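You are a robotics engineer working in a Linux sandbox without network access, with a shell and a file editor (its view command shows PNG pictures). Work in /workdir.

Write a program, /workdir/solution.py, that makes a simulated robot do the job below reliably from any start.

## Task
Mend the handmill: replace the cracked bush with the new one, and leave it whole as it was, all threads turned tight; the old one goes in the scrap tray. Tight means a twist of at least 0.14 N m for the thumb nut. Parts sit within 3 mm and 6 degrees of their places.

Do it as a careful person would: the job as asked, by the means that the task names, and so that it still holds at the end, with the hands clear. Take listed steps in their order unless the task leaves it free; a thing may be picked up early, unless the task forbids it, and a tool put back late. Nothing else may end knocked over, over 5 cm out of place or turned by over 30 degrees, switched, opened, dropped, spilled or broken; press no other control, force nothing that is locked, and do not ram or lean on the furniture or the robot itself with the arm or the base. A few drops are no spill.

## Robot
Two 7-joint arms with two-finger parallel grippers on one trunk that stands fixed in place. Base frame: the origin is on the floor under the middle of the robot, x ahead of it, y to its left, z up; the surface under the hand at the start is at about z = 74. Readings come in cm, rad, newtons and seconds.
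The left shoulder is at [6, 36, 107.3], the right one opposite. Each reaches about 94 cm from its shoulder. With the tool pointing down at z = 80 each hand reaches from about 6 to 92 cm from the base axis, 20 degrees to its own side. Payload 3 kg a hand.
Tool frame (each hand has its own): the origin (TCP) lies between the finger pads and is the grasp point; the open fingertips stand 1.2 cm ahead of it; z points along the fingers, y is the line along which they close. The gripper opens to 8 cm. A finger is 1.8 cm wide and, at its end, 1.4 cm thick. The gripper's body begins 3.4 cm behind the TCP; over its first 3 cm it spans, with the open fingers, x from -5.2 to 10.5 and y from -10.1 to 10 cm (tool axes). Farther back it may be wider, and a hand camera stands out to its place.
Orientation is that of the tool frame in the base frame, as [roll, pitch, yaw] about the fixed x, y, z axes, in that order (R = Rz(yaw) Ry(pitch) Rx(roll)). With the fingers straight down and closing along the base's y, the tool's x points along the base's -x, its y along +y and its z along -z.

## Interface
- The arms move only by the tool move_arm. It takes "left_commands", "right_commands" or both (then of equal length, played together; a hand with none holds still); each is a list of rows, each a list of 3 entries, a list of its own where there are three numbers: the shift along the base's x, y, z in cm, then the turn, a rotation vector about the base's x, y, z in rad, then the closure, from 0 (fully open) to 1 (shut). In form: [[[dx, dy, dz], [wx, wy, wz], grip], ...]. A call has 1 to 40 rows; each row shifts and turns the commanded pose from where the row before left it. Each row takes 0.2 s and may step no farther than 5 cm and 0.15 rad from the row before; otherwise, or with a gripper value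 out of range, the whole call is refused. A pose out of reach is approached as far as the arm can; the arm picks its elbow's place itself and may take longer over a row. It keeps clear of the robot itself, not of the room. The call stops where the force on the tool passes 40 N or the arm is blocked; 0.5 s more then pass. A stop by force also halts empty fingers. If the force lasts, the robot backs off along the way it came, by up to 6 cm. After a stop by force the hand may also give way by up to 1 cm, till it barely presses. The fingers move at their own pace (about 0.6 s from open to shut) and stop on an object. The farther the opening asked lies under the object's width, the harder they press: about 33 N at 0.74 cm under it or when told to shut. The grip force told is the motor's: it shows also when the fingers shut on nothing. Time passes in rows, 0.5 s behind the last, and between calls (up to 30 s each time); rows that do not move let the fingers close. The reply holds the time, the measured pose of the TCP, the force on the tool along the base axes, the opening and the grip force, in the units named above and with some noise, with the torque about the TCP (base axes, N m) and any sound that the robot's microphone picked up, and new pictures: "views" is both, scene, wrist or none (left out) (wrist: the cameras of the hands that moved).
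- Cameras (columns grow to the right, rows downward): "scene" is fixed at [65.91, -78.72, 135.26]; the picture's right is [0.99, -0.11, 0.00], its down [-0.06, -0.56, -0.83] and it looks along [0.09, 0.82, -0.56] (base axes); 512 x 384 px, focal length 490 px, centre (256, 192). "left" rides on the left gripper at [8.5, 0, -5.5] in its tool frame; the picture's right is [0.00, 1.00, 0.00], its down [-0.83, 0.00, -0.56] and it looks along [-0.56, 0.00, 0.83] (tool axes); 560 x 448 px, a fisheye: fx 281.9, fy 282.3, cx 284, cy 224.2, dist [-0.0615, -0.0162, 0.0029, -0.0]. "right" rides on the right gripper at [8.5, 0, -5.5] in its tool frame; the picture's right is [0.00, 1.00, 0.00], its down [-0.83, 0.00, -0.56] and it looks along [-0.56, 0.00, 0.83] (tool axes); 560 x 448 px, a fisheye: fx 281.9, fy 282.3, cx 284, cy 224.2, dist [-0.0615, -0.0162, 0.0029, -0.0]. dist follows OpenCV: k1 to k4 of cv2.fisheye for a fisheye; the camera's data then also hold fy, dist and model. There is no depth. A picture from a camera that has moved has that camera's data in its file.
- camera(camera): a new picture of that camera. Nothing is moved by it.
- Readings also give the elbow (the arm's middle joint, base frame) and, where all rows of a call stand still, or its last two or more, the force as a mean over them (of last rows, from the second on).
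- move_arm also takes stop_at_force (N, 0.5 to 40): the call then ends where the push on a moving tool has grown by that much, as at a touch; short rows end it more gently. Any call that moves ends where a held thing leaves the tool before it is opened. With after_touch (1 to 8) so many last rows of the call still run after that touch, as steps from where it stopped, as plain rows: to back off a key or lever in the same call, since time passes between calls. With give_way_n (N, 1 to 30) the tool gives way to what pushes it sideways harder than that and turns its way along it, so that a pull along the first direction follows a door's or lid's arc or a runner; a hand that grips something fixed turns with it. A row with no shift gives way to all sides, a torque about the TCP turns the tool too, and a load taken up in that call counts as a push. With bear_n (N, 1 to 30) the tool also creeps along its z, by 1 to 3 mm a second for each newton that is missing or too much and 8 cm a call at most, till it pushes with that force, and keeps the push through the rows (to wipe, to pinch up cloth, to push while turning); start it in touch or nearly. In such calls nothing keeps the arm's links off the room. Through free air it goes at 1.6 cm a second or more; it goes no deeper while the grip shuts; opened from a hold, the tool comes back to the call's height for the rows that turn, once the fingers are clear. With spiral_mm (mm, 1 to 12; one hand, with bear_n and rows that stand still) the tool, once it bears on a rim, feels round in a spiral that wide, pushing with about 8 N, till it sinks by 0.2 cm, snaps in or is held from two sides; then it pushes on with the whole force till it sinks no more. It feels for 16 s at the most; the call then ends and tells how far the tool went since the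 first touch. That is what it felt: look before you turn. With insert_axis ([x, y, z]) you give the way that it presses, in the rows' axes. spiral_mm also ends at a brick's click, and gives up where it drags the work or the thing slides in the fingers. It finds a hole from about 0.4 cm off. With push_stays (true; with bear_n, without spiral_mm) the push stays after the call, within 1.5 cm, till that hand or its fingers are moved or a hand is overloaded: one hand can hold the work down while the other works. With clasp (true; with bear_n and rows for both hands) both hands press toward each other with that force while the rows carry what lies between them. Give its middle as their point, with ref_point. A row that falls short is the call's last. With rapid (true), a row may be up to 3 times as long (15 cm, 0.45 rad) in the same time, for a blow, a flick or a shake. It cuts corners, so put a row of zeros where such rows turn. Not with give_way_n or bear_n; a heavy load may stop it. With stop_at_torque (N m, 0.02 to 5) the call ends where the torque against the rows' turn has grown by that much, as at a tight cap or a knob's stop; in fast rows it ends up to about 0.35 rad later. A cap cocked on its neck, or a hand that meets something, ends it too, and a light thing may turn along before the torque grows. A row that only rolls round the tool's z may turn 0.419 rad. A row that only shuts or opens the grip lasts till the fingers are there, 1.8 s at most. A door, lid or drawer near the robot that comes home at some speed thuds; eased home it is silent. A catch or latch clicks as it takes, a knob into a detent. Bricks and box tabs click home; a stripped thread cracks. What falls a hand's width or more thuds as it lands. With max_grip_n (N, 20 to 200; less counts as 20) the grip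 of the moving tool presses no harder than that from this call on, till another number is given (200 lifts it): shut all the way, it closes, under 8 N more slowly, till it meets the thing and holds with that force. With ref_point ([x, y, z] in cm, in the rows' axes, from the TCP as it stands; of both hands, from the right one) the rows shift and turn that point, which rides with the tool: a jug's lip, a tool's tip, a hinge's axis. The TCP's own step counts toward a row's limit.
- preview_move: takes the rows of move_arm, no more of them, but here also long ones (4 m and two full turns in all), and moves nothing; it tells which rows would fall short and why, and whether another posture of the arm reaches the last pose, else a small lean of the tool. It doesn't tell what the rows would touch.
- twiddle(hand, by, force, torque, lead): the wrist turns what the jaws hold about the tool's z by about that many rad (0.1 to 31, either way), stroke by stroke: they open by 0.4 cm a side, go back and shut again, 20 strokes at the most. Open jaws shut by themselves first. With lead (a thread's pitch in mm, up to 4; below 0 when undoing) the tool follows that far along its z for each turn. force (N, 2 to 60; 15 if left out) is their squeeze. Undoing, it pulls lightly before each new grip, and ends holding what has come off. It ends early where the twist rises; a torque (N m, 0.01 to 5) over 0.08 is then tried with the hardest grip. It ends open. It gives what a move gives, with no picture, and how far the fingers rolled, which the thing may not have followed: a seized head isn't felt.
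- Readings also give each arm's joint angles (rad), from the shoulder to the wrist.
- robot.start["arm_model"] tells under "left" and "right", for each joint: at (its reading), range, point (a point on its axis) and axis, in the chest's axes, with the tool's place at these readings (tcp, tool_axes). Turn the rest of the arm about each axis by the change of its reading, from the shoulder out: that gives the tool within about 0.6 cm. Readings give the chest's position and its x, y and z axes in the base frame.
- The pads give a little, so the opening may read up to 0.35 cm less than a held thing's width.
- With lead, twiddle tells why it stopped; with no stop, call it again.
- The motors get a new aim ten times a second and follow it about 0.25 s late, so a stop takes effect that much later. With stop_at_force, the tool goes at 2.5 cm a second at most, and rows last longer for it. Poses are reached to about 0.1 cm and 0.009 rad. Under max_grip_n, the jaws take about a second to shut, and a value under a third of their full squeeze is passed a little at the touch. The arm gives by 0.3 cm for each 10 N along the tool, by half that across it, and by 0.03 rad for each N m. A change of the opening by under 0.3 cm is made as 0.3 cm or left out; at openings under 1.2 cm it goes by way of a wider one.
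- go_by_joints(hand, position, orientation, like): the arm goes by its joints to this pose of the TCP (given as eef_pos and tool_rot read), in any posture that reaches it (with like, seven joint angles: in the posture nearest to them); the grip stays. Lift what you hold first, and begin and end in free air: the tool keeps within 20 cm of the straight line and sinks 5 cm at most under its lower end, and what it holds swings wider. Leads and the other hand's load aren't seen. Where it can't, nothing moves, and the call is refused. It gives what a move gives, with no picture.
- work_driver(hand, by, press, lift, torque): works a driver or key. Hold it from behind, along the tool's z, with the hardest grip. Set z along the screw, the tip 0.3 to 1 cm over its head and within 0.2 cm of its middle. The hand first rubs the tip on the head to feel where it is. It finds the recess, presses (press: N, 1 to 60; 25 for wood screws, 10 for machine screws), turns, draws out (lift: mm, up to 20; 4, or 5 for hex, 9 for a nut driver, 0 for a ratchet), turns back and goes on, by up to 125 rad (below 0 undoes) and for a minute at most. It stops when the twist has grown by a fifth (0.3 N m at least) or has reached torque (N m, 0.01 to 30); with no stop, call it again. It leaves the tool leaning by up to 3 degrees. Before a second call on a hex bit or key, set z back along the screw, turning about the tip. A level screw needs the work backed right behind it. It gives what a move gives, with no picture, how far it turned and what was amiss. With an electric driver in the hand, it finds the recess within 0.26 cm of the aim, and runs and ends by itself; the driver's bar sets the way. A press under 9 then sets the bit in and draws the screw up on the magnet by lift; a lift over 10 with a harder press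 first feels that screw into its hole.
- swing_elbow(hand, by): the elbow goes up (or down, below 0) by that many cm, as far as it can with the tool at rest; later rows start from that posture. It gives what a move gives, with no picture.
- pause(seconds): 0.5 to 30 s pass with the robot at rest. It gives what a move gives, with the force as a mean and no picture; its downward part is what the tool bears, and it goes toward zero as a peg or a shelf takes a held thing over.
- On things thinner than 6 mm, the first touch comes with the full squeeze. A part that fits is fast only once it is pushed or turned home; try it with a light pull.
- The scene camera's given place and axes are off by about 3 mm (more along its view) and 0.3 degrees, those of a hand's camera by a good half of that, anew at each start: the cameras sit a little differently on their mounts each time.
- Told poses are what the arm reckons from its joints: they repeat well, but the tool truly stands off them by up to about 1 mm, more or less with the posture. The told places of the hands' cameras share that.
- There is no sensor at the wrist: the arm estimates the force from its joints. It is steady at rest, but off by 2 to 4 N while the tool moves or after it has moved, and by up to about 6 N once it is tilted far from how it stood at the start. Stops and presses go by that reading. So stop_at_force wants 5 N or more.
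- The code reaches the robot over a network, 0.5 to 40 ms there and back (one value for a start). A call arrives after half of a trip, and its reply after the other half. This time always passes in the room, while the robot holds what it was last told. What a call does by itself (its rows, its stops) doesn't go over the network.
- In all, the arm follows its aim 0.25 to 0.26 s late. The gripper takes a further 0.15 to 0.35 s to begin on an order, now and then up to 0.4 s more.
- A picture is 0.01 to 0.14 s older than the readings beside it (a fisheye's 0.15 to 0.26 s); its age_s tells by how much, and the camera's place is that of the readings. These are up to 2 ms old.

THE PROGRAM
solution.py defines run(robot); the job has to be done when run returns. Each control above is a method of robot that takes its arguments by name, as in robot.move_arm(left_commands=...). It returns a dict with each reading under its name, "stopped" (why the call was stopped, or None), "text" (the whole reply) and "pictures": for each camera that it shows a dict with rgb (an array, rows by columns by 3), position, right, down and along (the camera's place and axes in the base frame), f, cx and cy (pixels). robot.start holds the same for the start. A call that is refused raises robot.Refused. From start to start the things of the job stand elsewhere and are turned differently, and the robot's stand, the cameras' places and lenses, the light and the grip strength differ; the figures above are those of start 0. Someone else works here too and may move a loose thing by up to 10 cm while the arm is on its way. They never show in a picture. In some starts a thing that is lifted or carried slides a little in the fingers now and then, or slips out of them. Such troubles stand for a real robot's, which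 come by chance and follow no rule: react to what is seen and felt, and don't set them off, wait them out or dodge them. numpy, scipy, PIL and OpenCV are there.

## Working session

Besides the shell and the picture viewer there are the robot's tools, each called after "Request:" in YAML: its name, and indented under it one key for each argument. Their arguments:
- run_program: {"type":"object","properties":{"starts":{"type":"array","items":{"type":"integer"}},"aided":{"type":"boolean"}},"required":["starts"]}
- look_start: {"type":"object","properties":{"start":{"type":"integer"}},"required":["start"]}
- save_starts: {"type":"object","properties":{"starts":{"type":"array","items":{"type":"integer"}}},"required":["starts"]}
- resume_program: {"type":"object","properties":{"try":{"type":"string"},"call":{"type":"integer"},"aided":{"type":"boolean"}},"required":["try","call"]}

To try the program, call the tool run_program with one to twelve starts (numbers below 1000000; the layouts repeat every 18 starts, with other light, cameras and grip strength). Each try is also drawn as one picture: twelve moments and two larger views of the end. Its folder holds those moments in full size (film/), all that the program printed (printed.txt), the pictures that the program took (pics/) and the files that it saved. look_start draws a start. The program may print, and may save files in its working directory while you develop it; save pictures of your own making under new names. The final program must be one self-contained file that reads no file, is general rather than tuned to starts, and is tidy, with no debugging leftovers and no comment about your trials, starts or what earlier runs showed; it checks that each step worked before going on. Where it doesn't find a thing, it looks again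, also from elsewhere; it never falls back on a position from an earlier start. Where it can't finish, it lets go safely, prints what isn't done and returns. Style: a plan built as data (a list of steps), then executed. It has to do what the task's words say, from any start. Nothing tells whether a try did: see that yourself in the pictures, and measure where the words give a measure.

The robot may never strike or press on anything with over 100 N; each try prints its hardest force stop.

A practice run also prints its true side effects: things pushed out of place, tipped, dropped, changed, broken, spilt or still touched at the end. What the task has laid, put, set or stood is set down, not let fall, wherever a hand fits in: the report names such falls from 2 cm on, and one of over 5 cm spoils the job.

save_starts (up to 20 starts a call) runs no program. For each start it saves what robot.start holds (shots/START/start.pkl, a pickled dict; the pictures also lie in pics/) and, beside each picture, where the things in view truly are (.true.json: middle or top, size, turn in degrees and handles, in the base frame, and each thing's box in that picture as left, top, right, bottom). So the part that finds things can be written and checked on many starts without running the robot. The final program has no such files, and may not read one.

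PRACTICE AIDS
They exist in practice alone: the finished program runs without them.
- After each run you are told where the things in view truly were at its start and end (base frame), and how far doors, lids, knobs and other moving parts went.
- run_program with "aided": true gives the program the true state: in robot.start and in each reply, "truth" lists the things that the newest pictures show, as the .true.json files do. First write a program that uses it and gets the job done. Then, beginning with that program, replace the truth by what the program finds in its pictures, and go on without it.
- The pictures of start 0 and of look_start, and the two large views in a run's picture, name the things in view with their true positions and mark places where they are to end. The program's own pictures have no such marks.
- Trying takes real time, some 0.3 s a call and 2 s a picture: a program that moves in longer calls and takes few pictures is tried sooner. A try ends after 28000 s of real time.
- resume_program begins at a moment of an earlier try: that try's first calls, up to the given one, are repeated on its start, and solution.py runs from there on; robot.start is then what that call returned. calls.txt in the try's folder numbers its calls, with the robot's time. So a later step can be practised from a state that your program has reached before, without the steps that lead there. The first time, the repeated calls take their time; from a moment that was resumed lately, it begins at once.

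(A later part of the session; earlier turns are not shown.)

```bash
cd /workdir && cat src/a_shapes.py src/b_view.py
```

```text
"""Mends the handmill: swaps its cracked bush for the new one and puts it together again.

Lengths are in cm and angles in degrees. Parts are found by their colours, then measured by
fitting the edges of their shapes to pictures from the hand cameras.
"""
import functools
import itertools
import math
from collections import namedtuple

import cv2
import numpy as np
from scipy import ndimage
from scipy.spatial.transform import Rotation

TABLE = 74.0
UP = np.array([0.0, 0.0, 1.0])


# ---------------------------------------------------------------- geometry

def unit(v):
    return v / np.maximum(np.linalg.norm(v, axis=-1, keepdims=True), 1e-9)


def wrap(angle):
    return (angle + 180.0) % 360.0 - 180.0


def heading(v):
    return math.degrees(math.atan2(v[1], v[0]))


def towards(angle):
    return np.array([math.cos(math.radians(angle)), math.sin(math.radians(angle)), 0.0])


def angle_between(a, b):
    return math.degrees(math.acos(np.clip(unit(a) @ unit(b), -1.0, 1.0)))


def turn(vector):
    return Rotation.from_rotvec(vector, degrees=True).as_matrix()


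def yawed(angle):
    c, s = math.cos(math.radians(angle)), math.sin(math.radians(angle))
    return np.array([[c, -s, 0.0], [s, c, 0.0], [0.0, 0.0, 1.0]])


def turn_onto(a, b):
    """The shortest turn that takes direction a to direction b."""
    axis = np.cross(a, b)
    return turn(angle_between(a, b) * (unit(axis) if np.linalg.norm(axis) > 1e-6 else np.eye(3)[0]))


def frame(origin=(0, 0, 0), axes=np.eye(3)):
    pose = np.eye(4)
    pose[:3, :3], pose[:3, 3] = axes, origin
    return pose


def inverse(pose):
    return frame(-pose[:3, :3].T @ pose[:3, 3], pose[:3, :3].T)


def apply(pose, points):
    return np.asarray(points, float) @ pose[:3, :3].T + pose[:3, 3]


def lean(pose):
    """How far a pose's z axis stands off the vertical."""
    return angle_between(pose[:3, 2], UP)


def level_distance(a, b):
    return np.linalg.norm((np.asarray(a) - b)[..., :2], axis=-1)


def grid(reach, step):
    """Level offsets that fill a disc."""
    ticks = np.arange(-round(reach / step), round(reach / step) + 1) * step
    return np.array([(x, y, 0.0) for x in ticks for y in ticks if math.hypot(x, y) <= reach + 1e-6])


# ---------------------------------------------------------------- shapes

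class Solid:
    """An upright drum (one half width) or block (two) in the frame of a part."""

    def __init__(self, half, low, high, x=0.0, y=0.0):
        self.round = np.isscalar(half)
        self.half = np.append(np.broadcast_to(half, 2), (high - low) / 2)
        self.middle = np.array([x, y, (low + high) / 2])

    def distance(self, points):
        q = np.abs(points - self.middle)
        if self.round:
            q = np.stack([np.hypot(q[:, 0], q[:, 1]), q[:, 2]], 1) - self.half[1:]
        else:
            q = q - self.half
        return np.linalg.norm(np.maximum(q, 0), axis=1) + np.minimum(q.max(axis=1), 0)

    def hides(self, eye, points, shrink):
        """Which of the points lie behind this solid as seen from the eye."""
        half, start = self.half - shrink, eye - self.middle
        ray = points - eye + 1e-9
        ends = np.sort([(-half - start) / ray, (half - start) / ray], axis=0)
        enter, leave = ends[0].max(axis=1), ends[1].min(axis=1)
        if self.round:
            a, b = (ray[:, :2] ** 2).sum(axis=1), ray[:, :2] @ start[:2]
            root = np.sqrt(np.maximum(b * b - a * (start[:2] @ start[:2] - half[0] ** 2), 0))
            enter, leave = np.maximum(enter, (-b - root) / a), np.minimum(leave, (-b + root) / a)
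        return np.maximum(enter, 0) < np.minimum(leave, 1)

    def lowest(self, pose):
        slope = np.abs(pose[2, :3])
        if self.round:
            slope = np.array([math.hypot(*slope[:2]), 0.0, slope[2]])
        return apply(pose, self.middle)[2] - slope @ self.half

    def skin(self, step=0.6):
        ticks = [np.linspace(-h, h, int(2 * h / step) + 2) for h in self.half]
        q = np.array(list(itertools.product(*ticks)))
        q = q[np.isclose(np.abs(q), self.half).any(axis=1)]
        if self.round:
            radius = np.abs(q[:, :2]).max(axis=1, keepdims=True)
            q[:, :2] = unit(q[:, :2]) * radius
        return q + self.middle


def ring(radius, z, shade=0, x=0.0):
    """Edge points of a circle: rows of place, direction and shade (1: darker inside, 0: either)."""
    a = np.linspace(0, 2 * math.pi, int(14 + 9 * radius), endpoint=False)
    c, s, zero = np.cos(a), np.sin(a), np.zeros_like(a)
    return np.stack([x + radius * c, radius * s, z + zero, -s, c, zero, shade + zero], 1)


def line(start, end, shade=0):
    start, end = np.array(start, float), np.array(end, float)
    count = int(3 + 2 * np.linalg.norm(end - start))
    return np.array([[*(start + (end - start) * (i + 0.5) / count), *unit(end - start), shade]
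                     for i in range(count)])


def rectangle(half_x, half_y, z, shade=0, corner=0.0):
    sides = [((half_x, corner - half_y), (half_x, half_y - corner)),
             ((half_x - corner, half_y), (corner - half_x, half_y))]
    return np.vstack([line((s * a[0], s * a[1], z), (s * b[0], s * b[1], z), shade)
                      for a, b in sides for s in (1, -1)])


class Shape:
    """A part with its origin under its middle: the solids it fills and the edges it shows."""

    def __init__(self, solids, edges=(), flanks=()):
        self.solids, self.flanks = solids, flanks
        self.fixed_edges = np.vstack(edges) if edges else np.zeros((0, 7))
        self.height = max(s.middle[2] + s.half[2] for s in solids)
        self.middle = solids[0].middle

    def skin(self):
        return np.vstack([s.skin() for s in self.solids] + [self.fixed_edges[:, :3]])

    def lowest(self, pose):
        return min(s.lowest(pose) for s in self.solids)

    def distance(self, points):
        return np.min([s.distance(points) for s in self.solids], axis=0)

    def hides(self, eye, points, shrink=0.0):
        return np.any([s.hides(eye, points, shrink) for s in self.solids], axis=0)

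    def edges(self, eye):
        """The edges that face the eye, with the outlines of the round flanks."""
        found = [self.fixed_edges]
        for radius, low, high, x in self.flanks:
            away = eye[:2] - (x, 0)
            spread = math.degrees(math.acos(min(1.0, radius / max(np.linalg.norm(away), 1e-6))))
            for side in (-spread, spread):
                foot = towards(heading(away) + side) * radius + (x, 0, 0)
                found.append(line(foot + low * UP, foot + high * UP))
        found = np.vstack(found)
        return found[~self.hides(eye, found[:, :3], shrink=0.04)]


PLATEAU = 5.0
NUT_SEAT = 9.9
THREAD_START = 10.7
SPINDLE_TIP = 11.2
PITCH = 0.125
PEG_OFFSET = 4.2
TRAY_FLOOR = 0.4

BED = Shape([Solid(9.0, 0, 3.6), Solid(5.9, 3.6, PLATEAU), Solid(0.4, PLATEAU, SPINDLE_TIP)],
            [ring(8.98, 4.37, 1), ring(8.05, 4.73, 1)])
RUNNER = Shape([Solid(5.45, 0, 4.2), Solid((1.12, 4.17), 4.2, 4.8), Solid(1.05, 4.2, 10.9, x=PEG_OFFSET)],
               [ring(5.57, 3.78), ring(3.06, 4.21, 1), ring(0.435, 4.8), rectangle(1.12, 4.17, 4.8)],
               [(1.05, 4.6, 10.2, PEG_OFFSET)])
RUNNER_STONE = Shape(RUNNER.solids[:1], [ring(5.57, 3.78), ring(3.06, 4.21, 1)])
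RUNNER_WOOD = Shape(RUNNER.solids[1:])
NUT = Shape([Solid(1.43, 0.74, 2.1), Solid(0.95, 0, 0.74)],
            [ring(1.43, 2.1), ring(1.43, 0.74), ring(0.95, 0), ring(0.395, 2.1), ring(0.395, 0)],
            [(1.43, 0.74, 2.1, 0), (0.95, 0, 0.74, 0)])
BUSH = Shape([Solid(1.243, 0, 3.6)],
             [ring(1.243, 3.6), ring(1.243, 0), ring(0.42, 3.6), ring(0.42, 0)],
             [(1.243, 0, 3.6, 0)])
TRAY = Shape([Solid((5.7, 4.2), 0, TRAY_FLOOR)],
             [rectangle(5.95, 4.46, 2.15, corner=0.8), rectangle(5.7, 4.2, 0, corner=0.8)])
TRAY_BULK = Shape([Solid((6.0, 4.5), 0, 2.2)])
TRAY_OPENING = np.array([(x, y, 2.0) for x in np.linspace(-5.2, 5.2, 14) for y in np.linspace(-3.7, 3.7, 10)])


@functools.lru_cache(maxsize=None)
def hand_shape(gap, whole=True):
    """The gripper in its tool frame; if not whole, only what its own camera can see of it."""
    solids = [Solid((2.0, 10.4), -10.0, -3.35)]
    for side in (1, -1):
        solids += [Solid((0.9, 0.7), -0.8, 1.2, y=side * (gap / 2 + 0.7)),
                   Solid((1.1, 1.2), -3.4, -0.6, y=side * (gap / 2 + 1.4))]
    if whole:
        solids += [Solid((1.8, 1.8), -10.0, -4.5, x=-3.6), Solid((4.7, 2.8), -11.0, -4.7, x=6.5),
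                   Solid(6.5, -28.0, -10.0)]
    return Shape(solids)


# grip: where the fingers take the standing part; seat: its height above the table on the spindle;
# mouth: how far above its foot its bore begins; rests: the leans that it can come to rest in on the
# table; leans: further ones on or against the mill.
Part = namedtuple('Part', 'shape grip width seat mouth rests leans')
PARTS = {
    'thumb nut': Part(NUT, (0, 0, 1.55), 2.8, THREAD_START, 0.0, (0, 56, 90, 180), (30, 135)),
    'runner': Part(RUNNER, (PEG_OFFSET, 0, 8.2), 2.1, PLATEAU, 3.6, (0,), (12, 25, 38)),
    'cracked bush': Part(BUSH, (0, 0, 3.2), 2.4, PLATEAU, 0.0, (0, 90), (25, 50, 70)),
    'new bush': Part(BUSH, (0, 0, 3.2), 2.4, PLATEAU, 0.0, (0, 90), (25, 50, 70)),
}
SHAPES = {'bed': BED, 'tray': TRAY, **{name: part.shape for name, part in PARTS.items()}}


# ---------------------------------------------------------------- pictures

Thing = namedtuple('Thing', 'shape pose')


class View:
    """A picture and its camera. The mount (a shift and a turn) corrects the camera's told place."""

    def __init__(self, picture, mount=None, hand=None):
        u, _, vt = np.linalg.svd(np.array([picture['right'], picture['down'], picture['along']], float))
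        self.told = frame(picture['position'], (u @ vt).T)
        self.mount = np.zeros(6) if mount is None else mount
        self.hand = hand
        self.focal = np.array([picture['f'], picture.get('fy', picture['f'])])
        self.centre = np.array([picture['cx'], picture['cy']])
        self.fisheye = picture['dist'] if picture.get('model') == 'fisheye' else None
        self.rgb = cv2.GaussianBlur(np.asarray(picture['rgb'], np.float32), (0, 0), 0.7)

    @property
    def pose(self):
        return self.told @ frame(self.mount[:3], turn(self.mount[3:]))

    def project(self, points):
        q = apply(inverse(self.pose), points)
        if self.fisheye is None:
            return q[..., :2] / np.maximum(q[..., 2:], 1e-3) * self.focal + self.centre
        angle = np.minimum(np.arctan2(np.linalg.norm(q[..., :2], axis=-1, keepdims=True), q[..., 2:]), 1.5)
        bent = angle * np.polyval([*self.fisheye[::-1], 1.0], angle ** 2)
        return unit(q[..., :2]) * bent * self.focal + self.centre

    def on_level(self, pixels, height):
        """Where the rays through these pixels meet a level plane."""
        flat = (np.asarray(pixels, float) - self.centre) / self.focal
        if self.fisheye is not None:
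            angle = bent = np.linalg.norm(flat, axis=-1, keepdims=True)
            for _ in range(12):
                angle = np.minimum(bent / np.polyval([*self.fisheye[::-1], 1.0], angle ** 2), 1.5)
            flat = unit(flat) * np.tan(angle)
        rays = np.concatenate([flat, np.ones_like(flat[..., :1])], -1) @ self.pose[:3, :3].T
        return self.pose[:3, 3] + rays * (height - self.pose[2, 3]) / np.minimum(rays[..., 2:], -0.05)

    def shows(self, points, things=()):
        """Which points lie in the picture and behind neither the hand nor one of the things."""
        pixels = self.project(points)
        seen = ((pixels > 3) & (pixels < np.array(self.rgb.shape[1::-1]) - 4)).all(axis=1)
        if self.fisheye is not None:
            seen &= np.linalg.norm((pixels - self.centre) / self.focal, axis=1) < 0.96
        for thing in [*things, *([self.hand] if self.hand else [])]:
            local = inverse(thing.pose)
            seen &= ~thing.shape.hides(apply(local, self.pose[:3, 3]), apply(local, points))
        return seen

    def colours(self, pixels):
        flat = pixels.reshape(-1, 2)
        found = [ndimage.map_coordinates(self.rgb[..., c], flat.T[::-1], order=1, mode='nearest') for c in range(3)]
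        return np.stack(found, 1).reshape(*pixels.shape[:-1], 3)


# ---------------------------------------------------------------- fitting shapes to edges

OPPONENT = np.array([[0.45, 0.4, 0.15], [1.3, -1.3, 0.0], [0.0, 0.7, -0.7]]).T


def contrast(inner, outer, shade):
    """How much of an edge there is between two colours; 1 is a plain one."""
    change = (outer - inner) @ OPPONENT / (0.5 * (outer + inner) @ OPPONENT[:, :1] + 25.0) / 0.12
    return np.where(change[..., 0] * shade >= 0, np.linalg.norm(change, axis=-1), 0.0)


def outline(shape, pose, view, others):
    """The shape's edges that a view shows: places in the shape's frame, normals in the picture, shades."""
    edges = shape.edges(apply(inverse(pose), view.pose[:3, 3]))
    edges = edges[view.shows(apply(pose, edges[:, :3]), others)]
    points = apply(pose, edges[:, :3])
    along = unit(view.project(points + 0.05 * edges[:, 3:6] @ pose[:3, :3].T) - view.project(points))
    return edges[:, :3], np.stack([-along[:, 1], along[:, 0]], 1), edges[:, 6]


def nearest_edges(view, pixels, normals, shades, reach):
    """For each point, how far along its normal the picture's edge lies, and how plain it is."""
    steps = np.arange(-reach - 1.5, reach + 1.6, 0.5)
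    aside = np.array([-1.5, 0.0, 1.5])[:, None, None, None] * (normals @ [[0, 1], [-1, 0]])[:, None]
    colours = view.colours(pixels[:, None] + steps[:, None] * normals[:, None] + aside).mean(axis=0)
    level = np.broadcast_to(colours.mean(axis=1, keepdims=True), colours[:, 4:].shape)
    half = (colours[:, 4:] - colours[:, :-4]) / 2
    strength = contrast(level - half, level + half, shades[:, None])
    before, peak, after, steps = strength[:, :-2], strength[:, 1:-1], strength[:, 2:], steps[3:-3]
    merit = ((peak >= before) & (peak > after)) * np.minimum(peak, 1.5) * np.exp(-(steps / reach) ** 2)
    best = np.arange(len(pixels)), merit.argmax(axis=1)
    bend = np.maximum(2 * peak[best] - before[best] - after[best], 1e-6)
    offsets = steps[best[1]] + 0.25 * np.clip((after[best] - before[best]) / bend, -1, 1)
    return offsets, np.minimum(peak[best], 1.0) * (merit[best] > 0)


def nudged(shape, pose, step):
    """The pose shifted along, and turned about, its own axes through the shape's middle."""
    return pose @ frame(shape.middle + step[:3], turn(step[3:6])) @ frame(-shape.middle)


def fit(shape, pose, views, doubt, others=(), mount_doubt=None, reaches=(6, 4, 3, 2, 2)):
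    """Draws a pose onto the edges in the views; returns it with the share of its edges that were met.

    doubt tells how far the three shifts and three turns may be off. With mount_doubt, the mount
    that the views share is fitted too.
    """
    mount = views[0].mount
    doubt = np.concatenate([doubt, np.zeros(6) if mount_doubt is None else mount_doubt])
    free = np.flatnonzero(doubt)
    state = np.concatenate([np.zeros(6), mount])

    def pixels(trial, seen):
        mount[:] = trial[6:]
        moved = nudged(shape, pose, trial)
        return [view.project(apply(moved, points)) for view, (points, _, _) in zip(views, seen)]

    for reach in reaches:
        seen = [outline(shape, nudged(shape, pose, state), view, others) for view in views]
        normals = np.vstack([s[1] for s in seen])
        if len(normals) < 15:
            return pose, 0.0
        now = pixels(state, seen)
        offsets, plain = np.hstack([nearest_edges(view, at, *s[1:], reach) for view, at, s in zip(views, now, seen)])
        slopes = np.stack([((np.vstack(pixels(state + 0.01 * np.eye(12)[i], seen)) - np.vstack(now)) * normals)
                           .sum(axis=1) / 0.01 for i in free], 1)
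        step = np.zeros(len(free))
        for _ in range(6):
            weights = 0.5 * plain ** 2 / (1 + ((offsets - slopes @ step) / (0.25 * reach)) ** 2) ** 2
            step = np.linalg.solve(slopes.T @ (weights[:, None] * slopes) + np.diag(doubt[free] ** -2.0),
                                   slopes.T @ (weights * offsets) - state[free] / doubt[free] ** 2)
        state[free] += step
        mount[:] = state[6:]
    met = plain * np.exp(-(offsets - slopes @ step) ** 2 / 2)
    return nudged(shape, pose, state), float(met.mean())


def scan(shape, pose, views, shifts, others=(), width=1.5):
    """For each shift of the pose, how plain the edges are that the shape's outline would lie on."""
    total, count = np.zeros(len(shifts)), 0
    for view in views:
        points, normals, shades = outline(shape, pose, view, others)
        pixels = view.project(apply(pose, points) + shifts[:, None])
        strength = contrast(view.colours(pixels - width * normals), view.colours(pixels + width * normals), shades)
        total, count = total + np.minimum(strength / 1.5, 1.0).sum(axis=1), count + len(points)
    return total / max(count, 15)
```

```bash
cd /workdir && cat src/c_find.py src/d_arm.py
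```

```text
# ---------------------------------------------------------------- finding things by colour

CELL = 0.5
CELLS = np.stack(np.meshgrid(np.arange(20, 130, CELL), np.arange(-75, 75, CELL), [TABLE], indexing='ij'), -1)[:, :, 0]


def cell_of(point):
    index = np.round((np.asarray(point)[..., :2] - CELLS[0, 0, :2]) / CELL).astype(int)
    return tuple(np.moveaxis(np.clip(index, 0, np.array(CELLS.shape[:2]) - 1), -1, 0))


def distances(mask):
    """For each cell, how far it is to the nearest marked one."""
    return ndimage.distance_transform_edt(~mask) * CELL if mask.any() else np.full(mask.shape, 999.0)


def solid_part(mask, radius):
    """The mask without its specks and thin strips."""
    return distances(distances(~mask) > radius) <= radius


def largest(mask):
    labels, count = ndimage.label(mask)
    return labels == 1 + np.argmax(np.bincount(labels.ravel())[1:]) if count else mask


def disc_sum(values, radius):
    disc = cv2.getStructuringElement(cv2.MORPH_ELLIPSE, (2 * int(radius / CELL) + 1,) * 2)
    return cv2.filter2D(values.astype(float), -1, disc.astype(float))


def peaks(values, least, apart, most):
    top = (values == ndimage.maximum_filter(values, int(apart / CELL))) & (values > least)
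    return sorted(map(tuple, np.argwhere(top)), key=lambda cell: -values[cell])[:most]


def tones(colours):
    """Brightness, redness and yellowness, as logarithms."""
    red, green, blue = np.moveaxis(np.log(colours + 8.0), -1, 0)
    return np.stack([red, red - green, green - blue], -1)


class Chart:
    """A view laid out over the table's cells, its tones taken against those of the table."""

    def __init__(self, view, height, things=()):
        self.view, self.points = view, CELLS + np.multiply.outer(height, UP)
        flat = self.points.reshape(-1, 3)
        self.seen = view.shows(flat).reshape(CELLS.shape[:2])
        self.open = distances(~view.shows(flat, things).reshape(CELLS.shape[:2])) > 0.8
        colours = view.colours(view.project(self.points))
        found, clipped = tones(colours), colours[..., 0] > 246
        middle = self.open & (np.abs(CELLS[..., 0] - 65) < 25) & (np.abs(CELLS[..., 1]) < 40)
        self.table_tone = np.median(found[middle] if middle.any() else found.reshape(-1, 3), axis=0)
        if (middle & ~clipped).sum() > 0.15 * middle.sum():
            self.table_tone[1] = np.median(found[middle & ~clipped, 1])
        self.bright, self.red, self.yellow = np.moveaxis(found - self.table_tone, -1, 0)
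        self.red = np.where(clipped, np.maximum(self.red, 0), self.red)
        bright, red, yellow = (ndimage.gaussian_filter(t, 1.0) for t in (self.bright, self.red, self.yellow))
        self.foreign = (bright < -1.0) | (np.abs(red) > 0.17) | (yellow < -0.25)
        self.bare = largest(solid_part(self.seen & ~self.foreign & (np.abs(red) < 0.07), 1.5))


def table_top(charts):
    """The cells within the outline of the table."""
    bare = np.any([chart.bare for chart in charts], axis=0)
    top = np.zeros(bare.shape, np.uint8)
    if bare.any():
        cv2.fillConvexPoly(top, cv2.convexHull(np.argwhere(bare)[:, ::-1].astype(np.int32)), 1)
    return np.pad(top[1:-1, 1:-1], 1) > 0


def clutter(charts, table):
    """The cells under and behind large things that are no part of the job, and no mere shadows."""
    bare, shown, foreign = np.any([(chart.bare, chart.open, chart.open & chart.foreign) for chart in charts], axis=0)
    labels, count = ndimage.label(solid_part(shown & ~bare & table, 2.5))
    return np.isin(labels, [label for label in range(1, count + 1) if foreign[labels == label].mean() > 0.35])


def dark_rounds(charts, allowed):
    """Places of discs as wide as the bed stone that are darker than the bare table around them."""
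    merit = 0.0
    for chart in charts:
        bare, light, seen = (disc_sum(values, 15.0) - disc_sum(values, 10.0)
                             for values in (chart.bare, chart.bare * chart.bright, chart.seen))
        dark = disc_sum(chart.seen * chart.bright, 8.5) / disc_sum(np.ones(allowed.shape), 8.5)
        merit = merit + np.clip(light / np.maximum(bare, 1) - dark, 0, 1) * (bare / np.maximum(seen, 300)) ** 2
    return [CELLS[cell] for cell in peaks(merit * allowed / len(charts), 0.1, 15, 3)]


def red_patch(chart, allowed):
    """The pose of the largest red patch, or None."""
    patch = largest(chart.seen & allowed & (chart.red > 0.4))
    if patch.sum() * CELL ** 2 < 40:
        return None
    corners = cv2.boxPoints(cv2.minAreaRect(CELLS[patch][:, :2].astype(np.float32)))
    long_side = max(corners[1] - corners[0], corners[2] - corners[1], key=np.linalg.norm)
    return frame([*corners.mean(axis=0), TABLE], yawed(heading(long_side)))


def tones_at(view, points):
    """The tones that the view shows at these points, against those of the table."""
    return tones(view.colours(view.project(points))) - Chart(view, 0.0).table_tone


def shows_tray(view, pose, others):
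    """Whether the view is red, or pink with glare, wherever it shows the inside of a tray in this pose."""
    points = apply(pose, TRAY_OPENING)
    points = points[view.shows(points, others)]
    return len(points) > 10 and np.mean(tones_at(view, points)[:, 1] > 0.13) > 0.87


def warm_spots(chart, usable, in_tray):
    """A map of small spots of wood or brass: redder than table and stone, less red than the tray."""
    red = np.where(in_tray, np.median(chart.red[in_tray]) - chart.red - 0.2, chart.red) if in_tray.any() else chart.red
    red = np.where(usable, np.clip(red, -0.03, 0.25), 0.0)
    around = cv2.medianBlur((red * 500 + 100).astype(np.uint8), 27) / 500 - 0.2
    return ndimage.gaussian_filter(np.where(usable, red - around, 0.0), 1.5)


def best_fit(shape, guesses, views, shifts, doubt, others, keep=3, reaches=(5, 3, 2, 2)):
    """Scans each guess over the shifts and fits the likeliest ones; returns the best pose and its share."""
    scanned = []
    for guess in guesses:
        merits = scan(shape, guess, views, shifts, others)
        scanned.append((merits.max(), frame(shifts[merits.argmax()]) @ guess))
    scanned.sort(key=lambda found: -found[0])
    fits = [fit(shape, pose, views, doubt, others, reaches=reaches) for _, pose in scanned[:keep]]
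    return max(fits, key=lambda found: found[1])


# ---------------------------------------------------------------- the arms

class Trouble(Exception):
    """A step didn't go as planned; it may work when it is begun again."""


@functools.lru_cache(maxsize=20000)
def down(yaw, tilt=0.0, roll=0.0):
    """Tool axes with the fingers down and the camera behind them as seen along yaw; tilt lowers the camera."""
    return yawed(yaw) @ turn([0, -tilt, 0]) @ np.diag([-1.0, 1.0, -1.0]) @ turn([roll, 0, 0])


def raised(pose, height):
    return frame(height * UP) @ pose


def backed(tool, height):
    """The tool raised within the plane of its pads, so that what lies between them stays between them."""
    way = UP - tool[2, 1] * tool[:3, 1]
    return frame(height * way / way[2]) @ tool


def spun(pose, angle):
    return frame(pose[:3, 3], yawed(angle) @ pose[:3, :3])


class Arm:
    """One arm: its readings, the pose it is told to hold, and what it can reach."""

    WRIST_BEHIND, WRIST_ASIDE, WRIST_RADIUS, LENGTH = 20.7, 8.8, 6.2, 71.9
    LOAD_SLIDE = 0.5

    def __init__(self, robot, side):
        self.robot, self.side = robot, side
        self.sign = 1 if side == 'left' else -1
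        self.shoulder = np.array([6.0, 36.0 * self.sign, 107.3])
        self.home = frame([40, 44 * self.sign, 108], down(0))
        self.reply = robot.start
        self.aim, self.opening = self.pose, 8.0
        self.easy_posture = self.reading('joint angles')
        self.mount = np.zeros(6)
        self.distrust = 8.0  # the cost of fine work with this hand until its camera's mount is measured

    def reading(self, name):
        return np.array(self.reply[f'{self.side}_{name}'], float)

    @property
    def pose(self):
        return frame(self.reading('eef_pos'), Rotation.from_euler('xyz', self.reading('tool_rot')).as_matrix())

    @property
    def gap(self):
        return float(self.reading('finger_gap'))

    @property
    def calibrated(self):
        return not self.distrust

    @property
    def is_home(self):
        return np.allclose(self.aim, self.home, atol=0.1)

    @property
    def winding(self):
        """How far the shoulder's joints have turned against each other, towards their ends (rad)."""
        return abs(self.reading('joint angles')[2])

    def outward(self, tool):
        return heading(tool[:3, 3] - self.shoulder)

    def twist(self, tool):
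        """The tool's yaw as an angle from the middle of the last joint's range."""
        return wrap(heading(tool[:3, 1]) - 90 - self.outward(tool) + 45 * self.sign)

    def wrist(self, tool):
        along = tool[:3, 2]
        behind = tool[:3, 3] - self.WRIST_BEHIND * along
        back = self.shoulder - behind
        return behind + self.WRIST_ASIDE * unit(back - (back @ along) * along)

    def reaches(self, tool, spare=0.8):
        stretch = np.linalg.norm(self.wrist(tool) - self.shoulder)
        return 28 < stretch < self.LENGTH - spare and abs(self.twist(tool)) < 152

    def clearance(self, tool, gap, cloud, load=None, floor=TABLE):
        """The least distance of hand, wrist and forearm from the floor and the cloud's points, or of the load."""
        hand, wrist = hand_shape(round(gap, 1)), self.wrist(tool)
        least = min(hand.lowest(tool), wrist[2] - self.WRIST_RADIUS) - floor
        forearm = unit(self.shoulder - wrist)
        beside = cloud - wrist
        beside -= np.clip(beside @ forearm, 0, 35)[:, None] * forearm
        least = min(least, np.linalg.norm(beside, axis=1).min(initial=99) - self.WRIST_RADIUS)
        near = apply(inverse(tool), cloud)
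        near = near[np.abs(near[:, :2]).max(axis=1) < 16]
        if len(near):
            least = min(least, hand.distance(near).min())
        if load:
            least = min(least, load.shape.lowest(tool @ load.pose) - floor - self.LOAD_SLIDE,
                        load.shape.distance(apply(inverse(load.pose), near)).min(initial=99) - self.LOAD_SLIDE)
        return least

    def between(self, start, end, share):
        """A pose on the way from start to end; the hand turns the way its last joint allows."""
        yaws = [self.twist(tool) + self.outward(tool) - 45 * self.sign for tool in (start, end)]
        first, last = (yawed(-yaw) @ tool[:3, :3] for yaw, tool in zip(yaws, (start, end)))
        slant = turn(share * Rotation.from_matrix(last @ first.T).as_rotvec(degrees=True)) @ first
        place = start[:3, 3] + share * (end[:3, 3] - start[:3, 3])
        return frame(place, yawed(yaws[0] + share * (yaws[1] - yaws[0])) @ slant)

    def way(self, start, end, step=4.0, swing=7.5):
        """Poses from start to end, at most a step and a swing apart."""
        turned = sum(np.degrees(Rotation.from_matrix(a[:3, :3] @ b[:3, :3].T).magnitude()) for a, b in
                     itertools.pairwise(self.between(start, end, share) for share in np.linspace(0, 1, 5)))
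        count = max(1, math.ceil(max(np.linalg.norm(end[:3, 3] - start[:3, 3]) / step, turned / swing)))
        return [self.between(start, end, (i + 1) / count) for i in range(count)]

    def rows(self, poses, openings):
        """The rows that lead through the poses, and the pose that the arm is told after them."""
        rows, aim = [], self.aim
        for pose, opening in zip(poses, openings):
            shift = np.round(pose[:3, 3] - aim[:3, 3], 2)
            swing = np.round(Rotation.from_matrix(pose[:3, :3] @ aim[:3, :3].T).as_rotvec(), 3)
            rows.append([shift.tolist(), swing.tolist(), round(1 - opening / 8, 3)])
            aim = frame(aim[:3, 3] + shift, turn(np.degrees(swing)) @ aim[:3, :3])
        return rows, aim

    def follow(self, poses, openings=None, **options):
        """Moves through the poses; returns why the move was stopped, or None."""
        openings = openings or [self.opening] * len(poses)
        for first in range(0, len(poses), 40):
            rows, aim = self.rows(poses[first:first + 40], openings[first:first + 40])
            try:
                self.reply = self.robot.move_arm(**{f'{self.side}_commands': rows}, **options)
            except self.robot.Refused as refusal:
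                raise Trouble('a move was refused: %s' % refusal) from refusal
            self.opening = openings[first + len(rows) - 1]
            short = 'out of reach' in self.reply['text'] or np.linalg.norm((self.pose - aim)[:3, 3]) > 1.5
            stopped = self.reply['stopped'] or ('the arm fell short' if short else None)
            self.aim = self.pose if stopped else aim
            if stopped:
                return stopped
        return None

    def go(self, pose, step=4.0, swing=7.5, **options):
        return self.follow(self.way(self.aim, pose, step, swing), **options)

    def feel(self, height, force=7.0, step=0.25):
        """Moves straight up or down by this much; returns whether something was touched."""
        return bool(self.go(raised(self.aim, height), step, stop_at_force=force))

    def settle(self, pose, point=(0, 0, 0)):
        """Corrects the aim until the readings show a point of the tool's frame where the pose has it."""
        for gain in (0.8, 0.55, 0.4):
            error = apply(pose, point) - apply(self.pose, point)
            if np.linalg.norm(error[:2]) < 0.06 and abs(error[2]) < 0.12:
                return
            self.go(frame(gain * error) @ self.aim, step=1.0)

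    def set_fingers(self, opening):
        self.follow([self.aim], [opening])

    def unwind(self):
        """Goes home by the joints, into an easy posture, if it can. It needs much free air."""
        try:
            self.reply = self.robot.go_by_joints(
                hand=self.side, position=self.home[:3, 3].tolist(), like=self.easy_posture.tolist(),
                orientation=Rotation.from_matrix(self.home[:3, :3]).as_euler('xyz').tolist())
        except self.robot.Refused:
            return
        self.aim = self.pose if self.reply['stopped'] else self.home

    def previews_well(self, poses):
        """Whether the arm could go through all these poses from where it stands."""
        stops = [pose for start, end in itertools.pairwise([self.aim, *poses]) for pose in self.way(start, end, 30, 40)]
        rows, _ = self.rows(stops, [self.opening] * len(stops))
        try:
            return 'every row is in reach' in self.robot.preview_move(**{f'{self.side}_commands': rows[:40]})['text']
        except self.robot.Refused:
            return False

    def look(self):
        """Lets the hand come to rest and takes a picture with its camera."""
        self.follow([self.aim] * 2, views='wrist')
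        picture = self.reply['pictures'].get(self.side) or self.robot.camera(camera=self.side)['pictures'][self.side]
        return View(picture, self.mount, Thing(hand_shape(round(self.gap, 1), False), self.pose))
```

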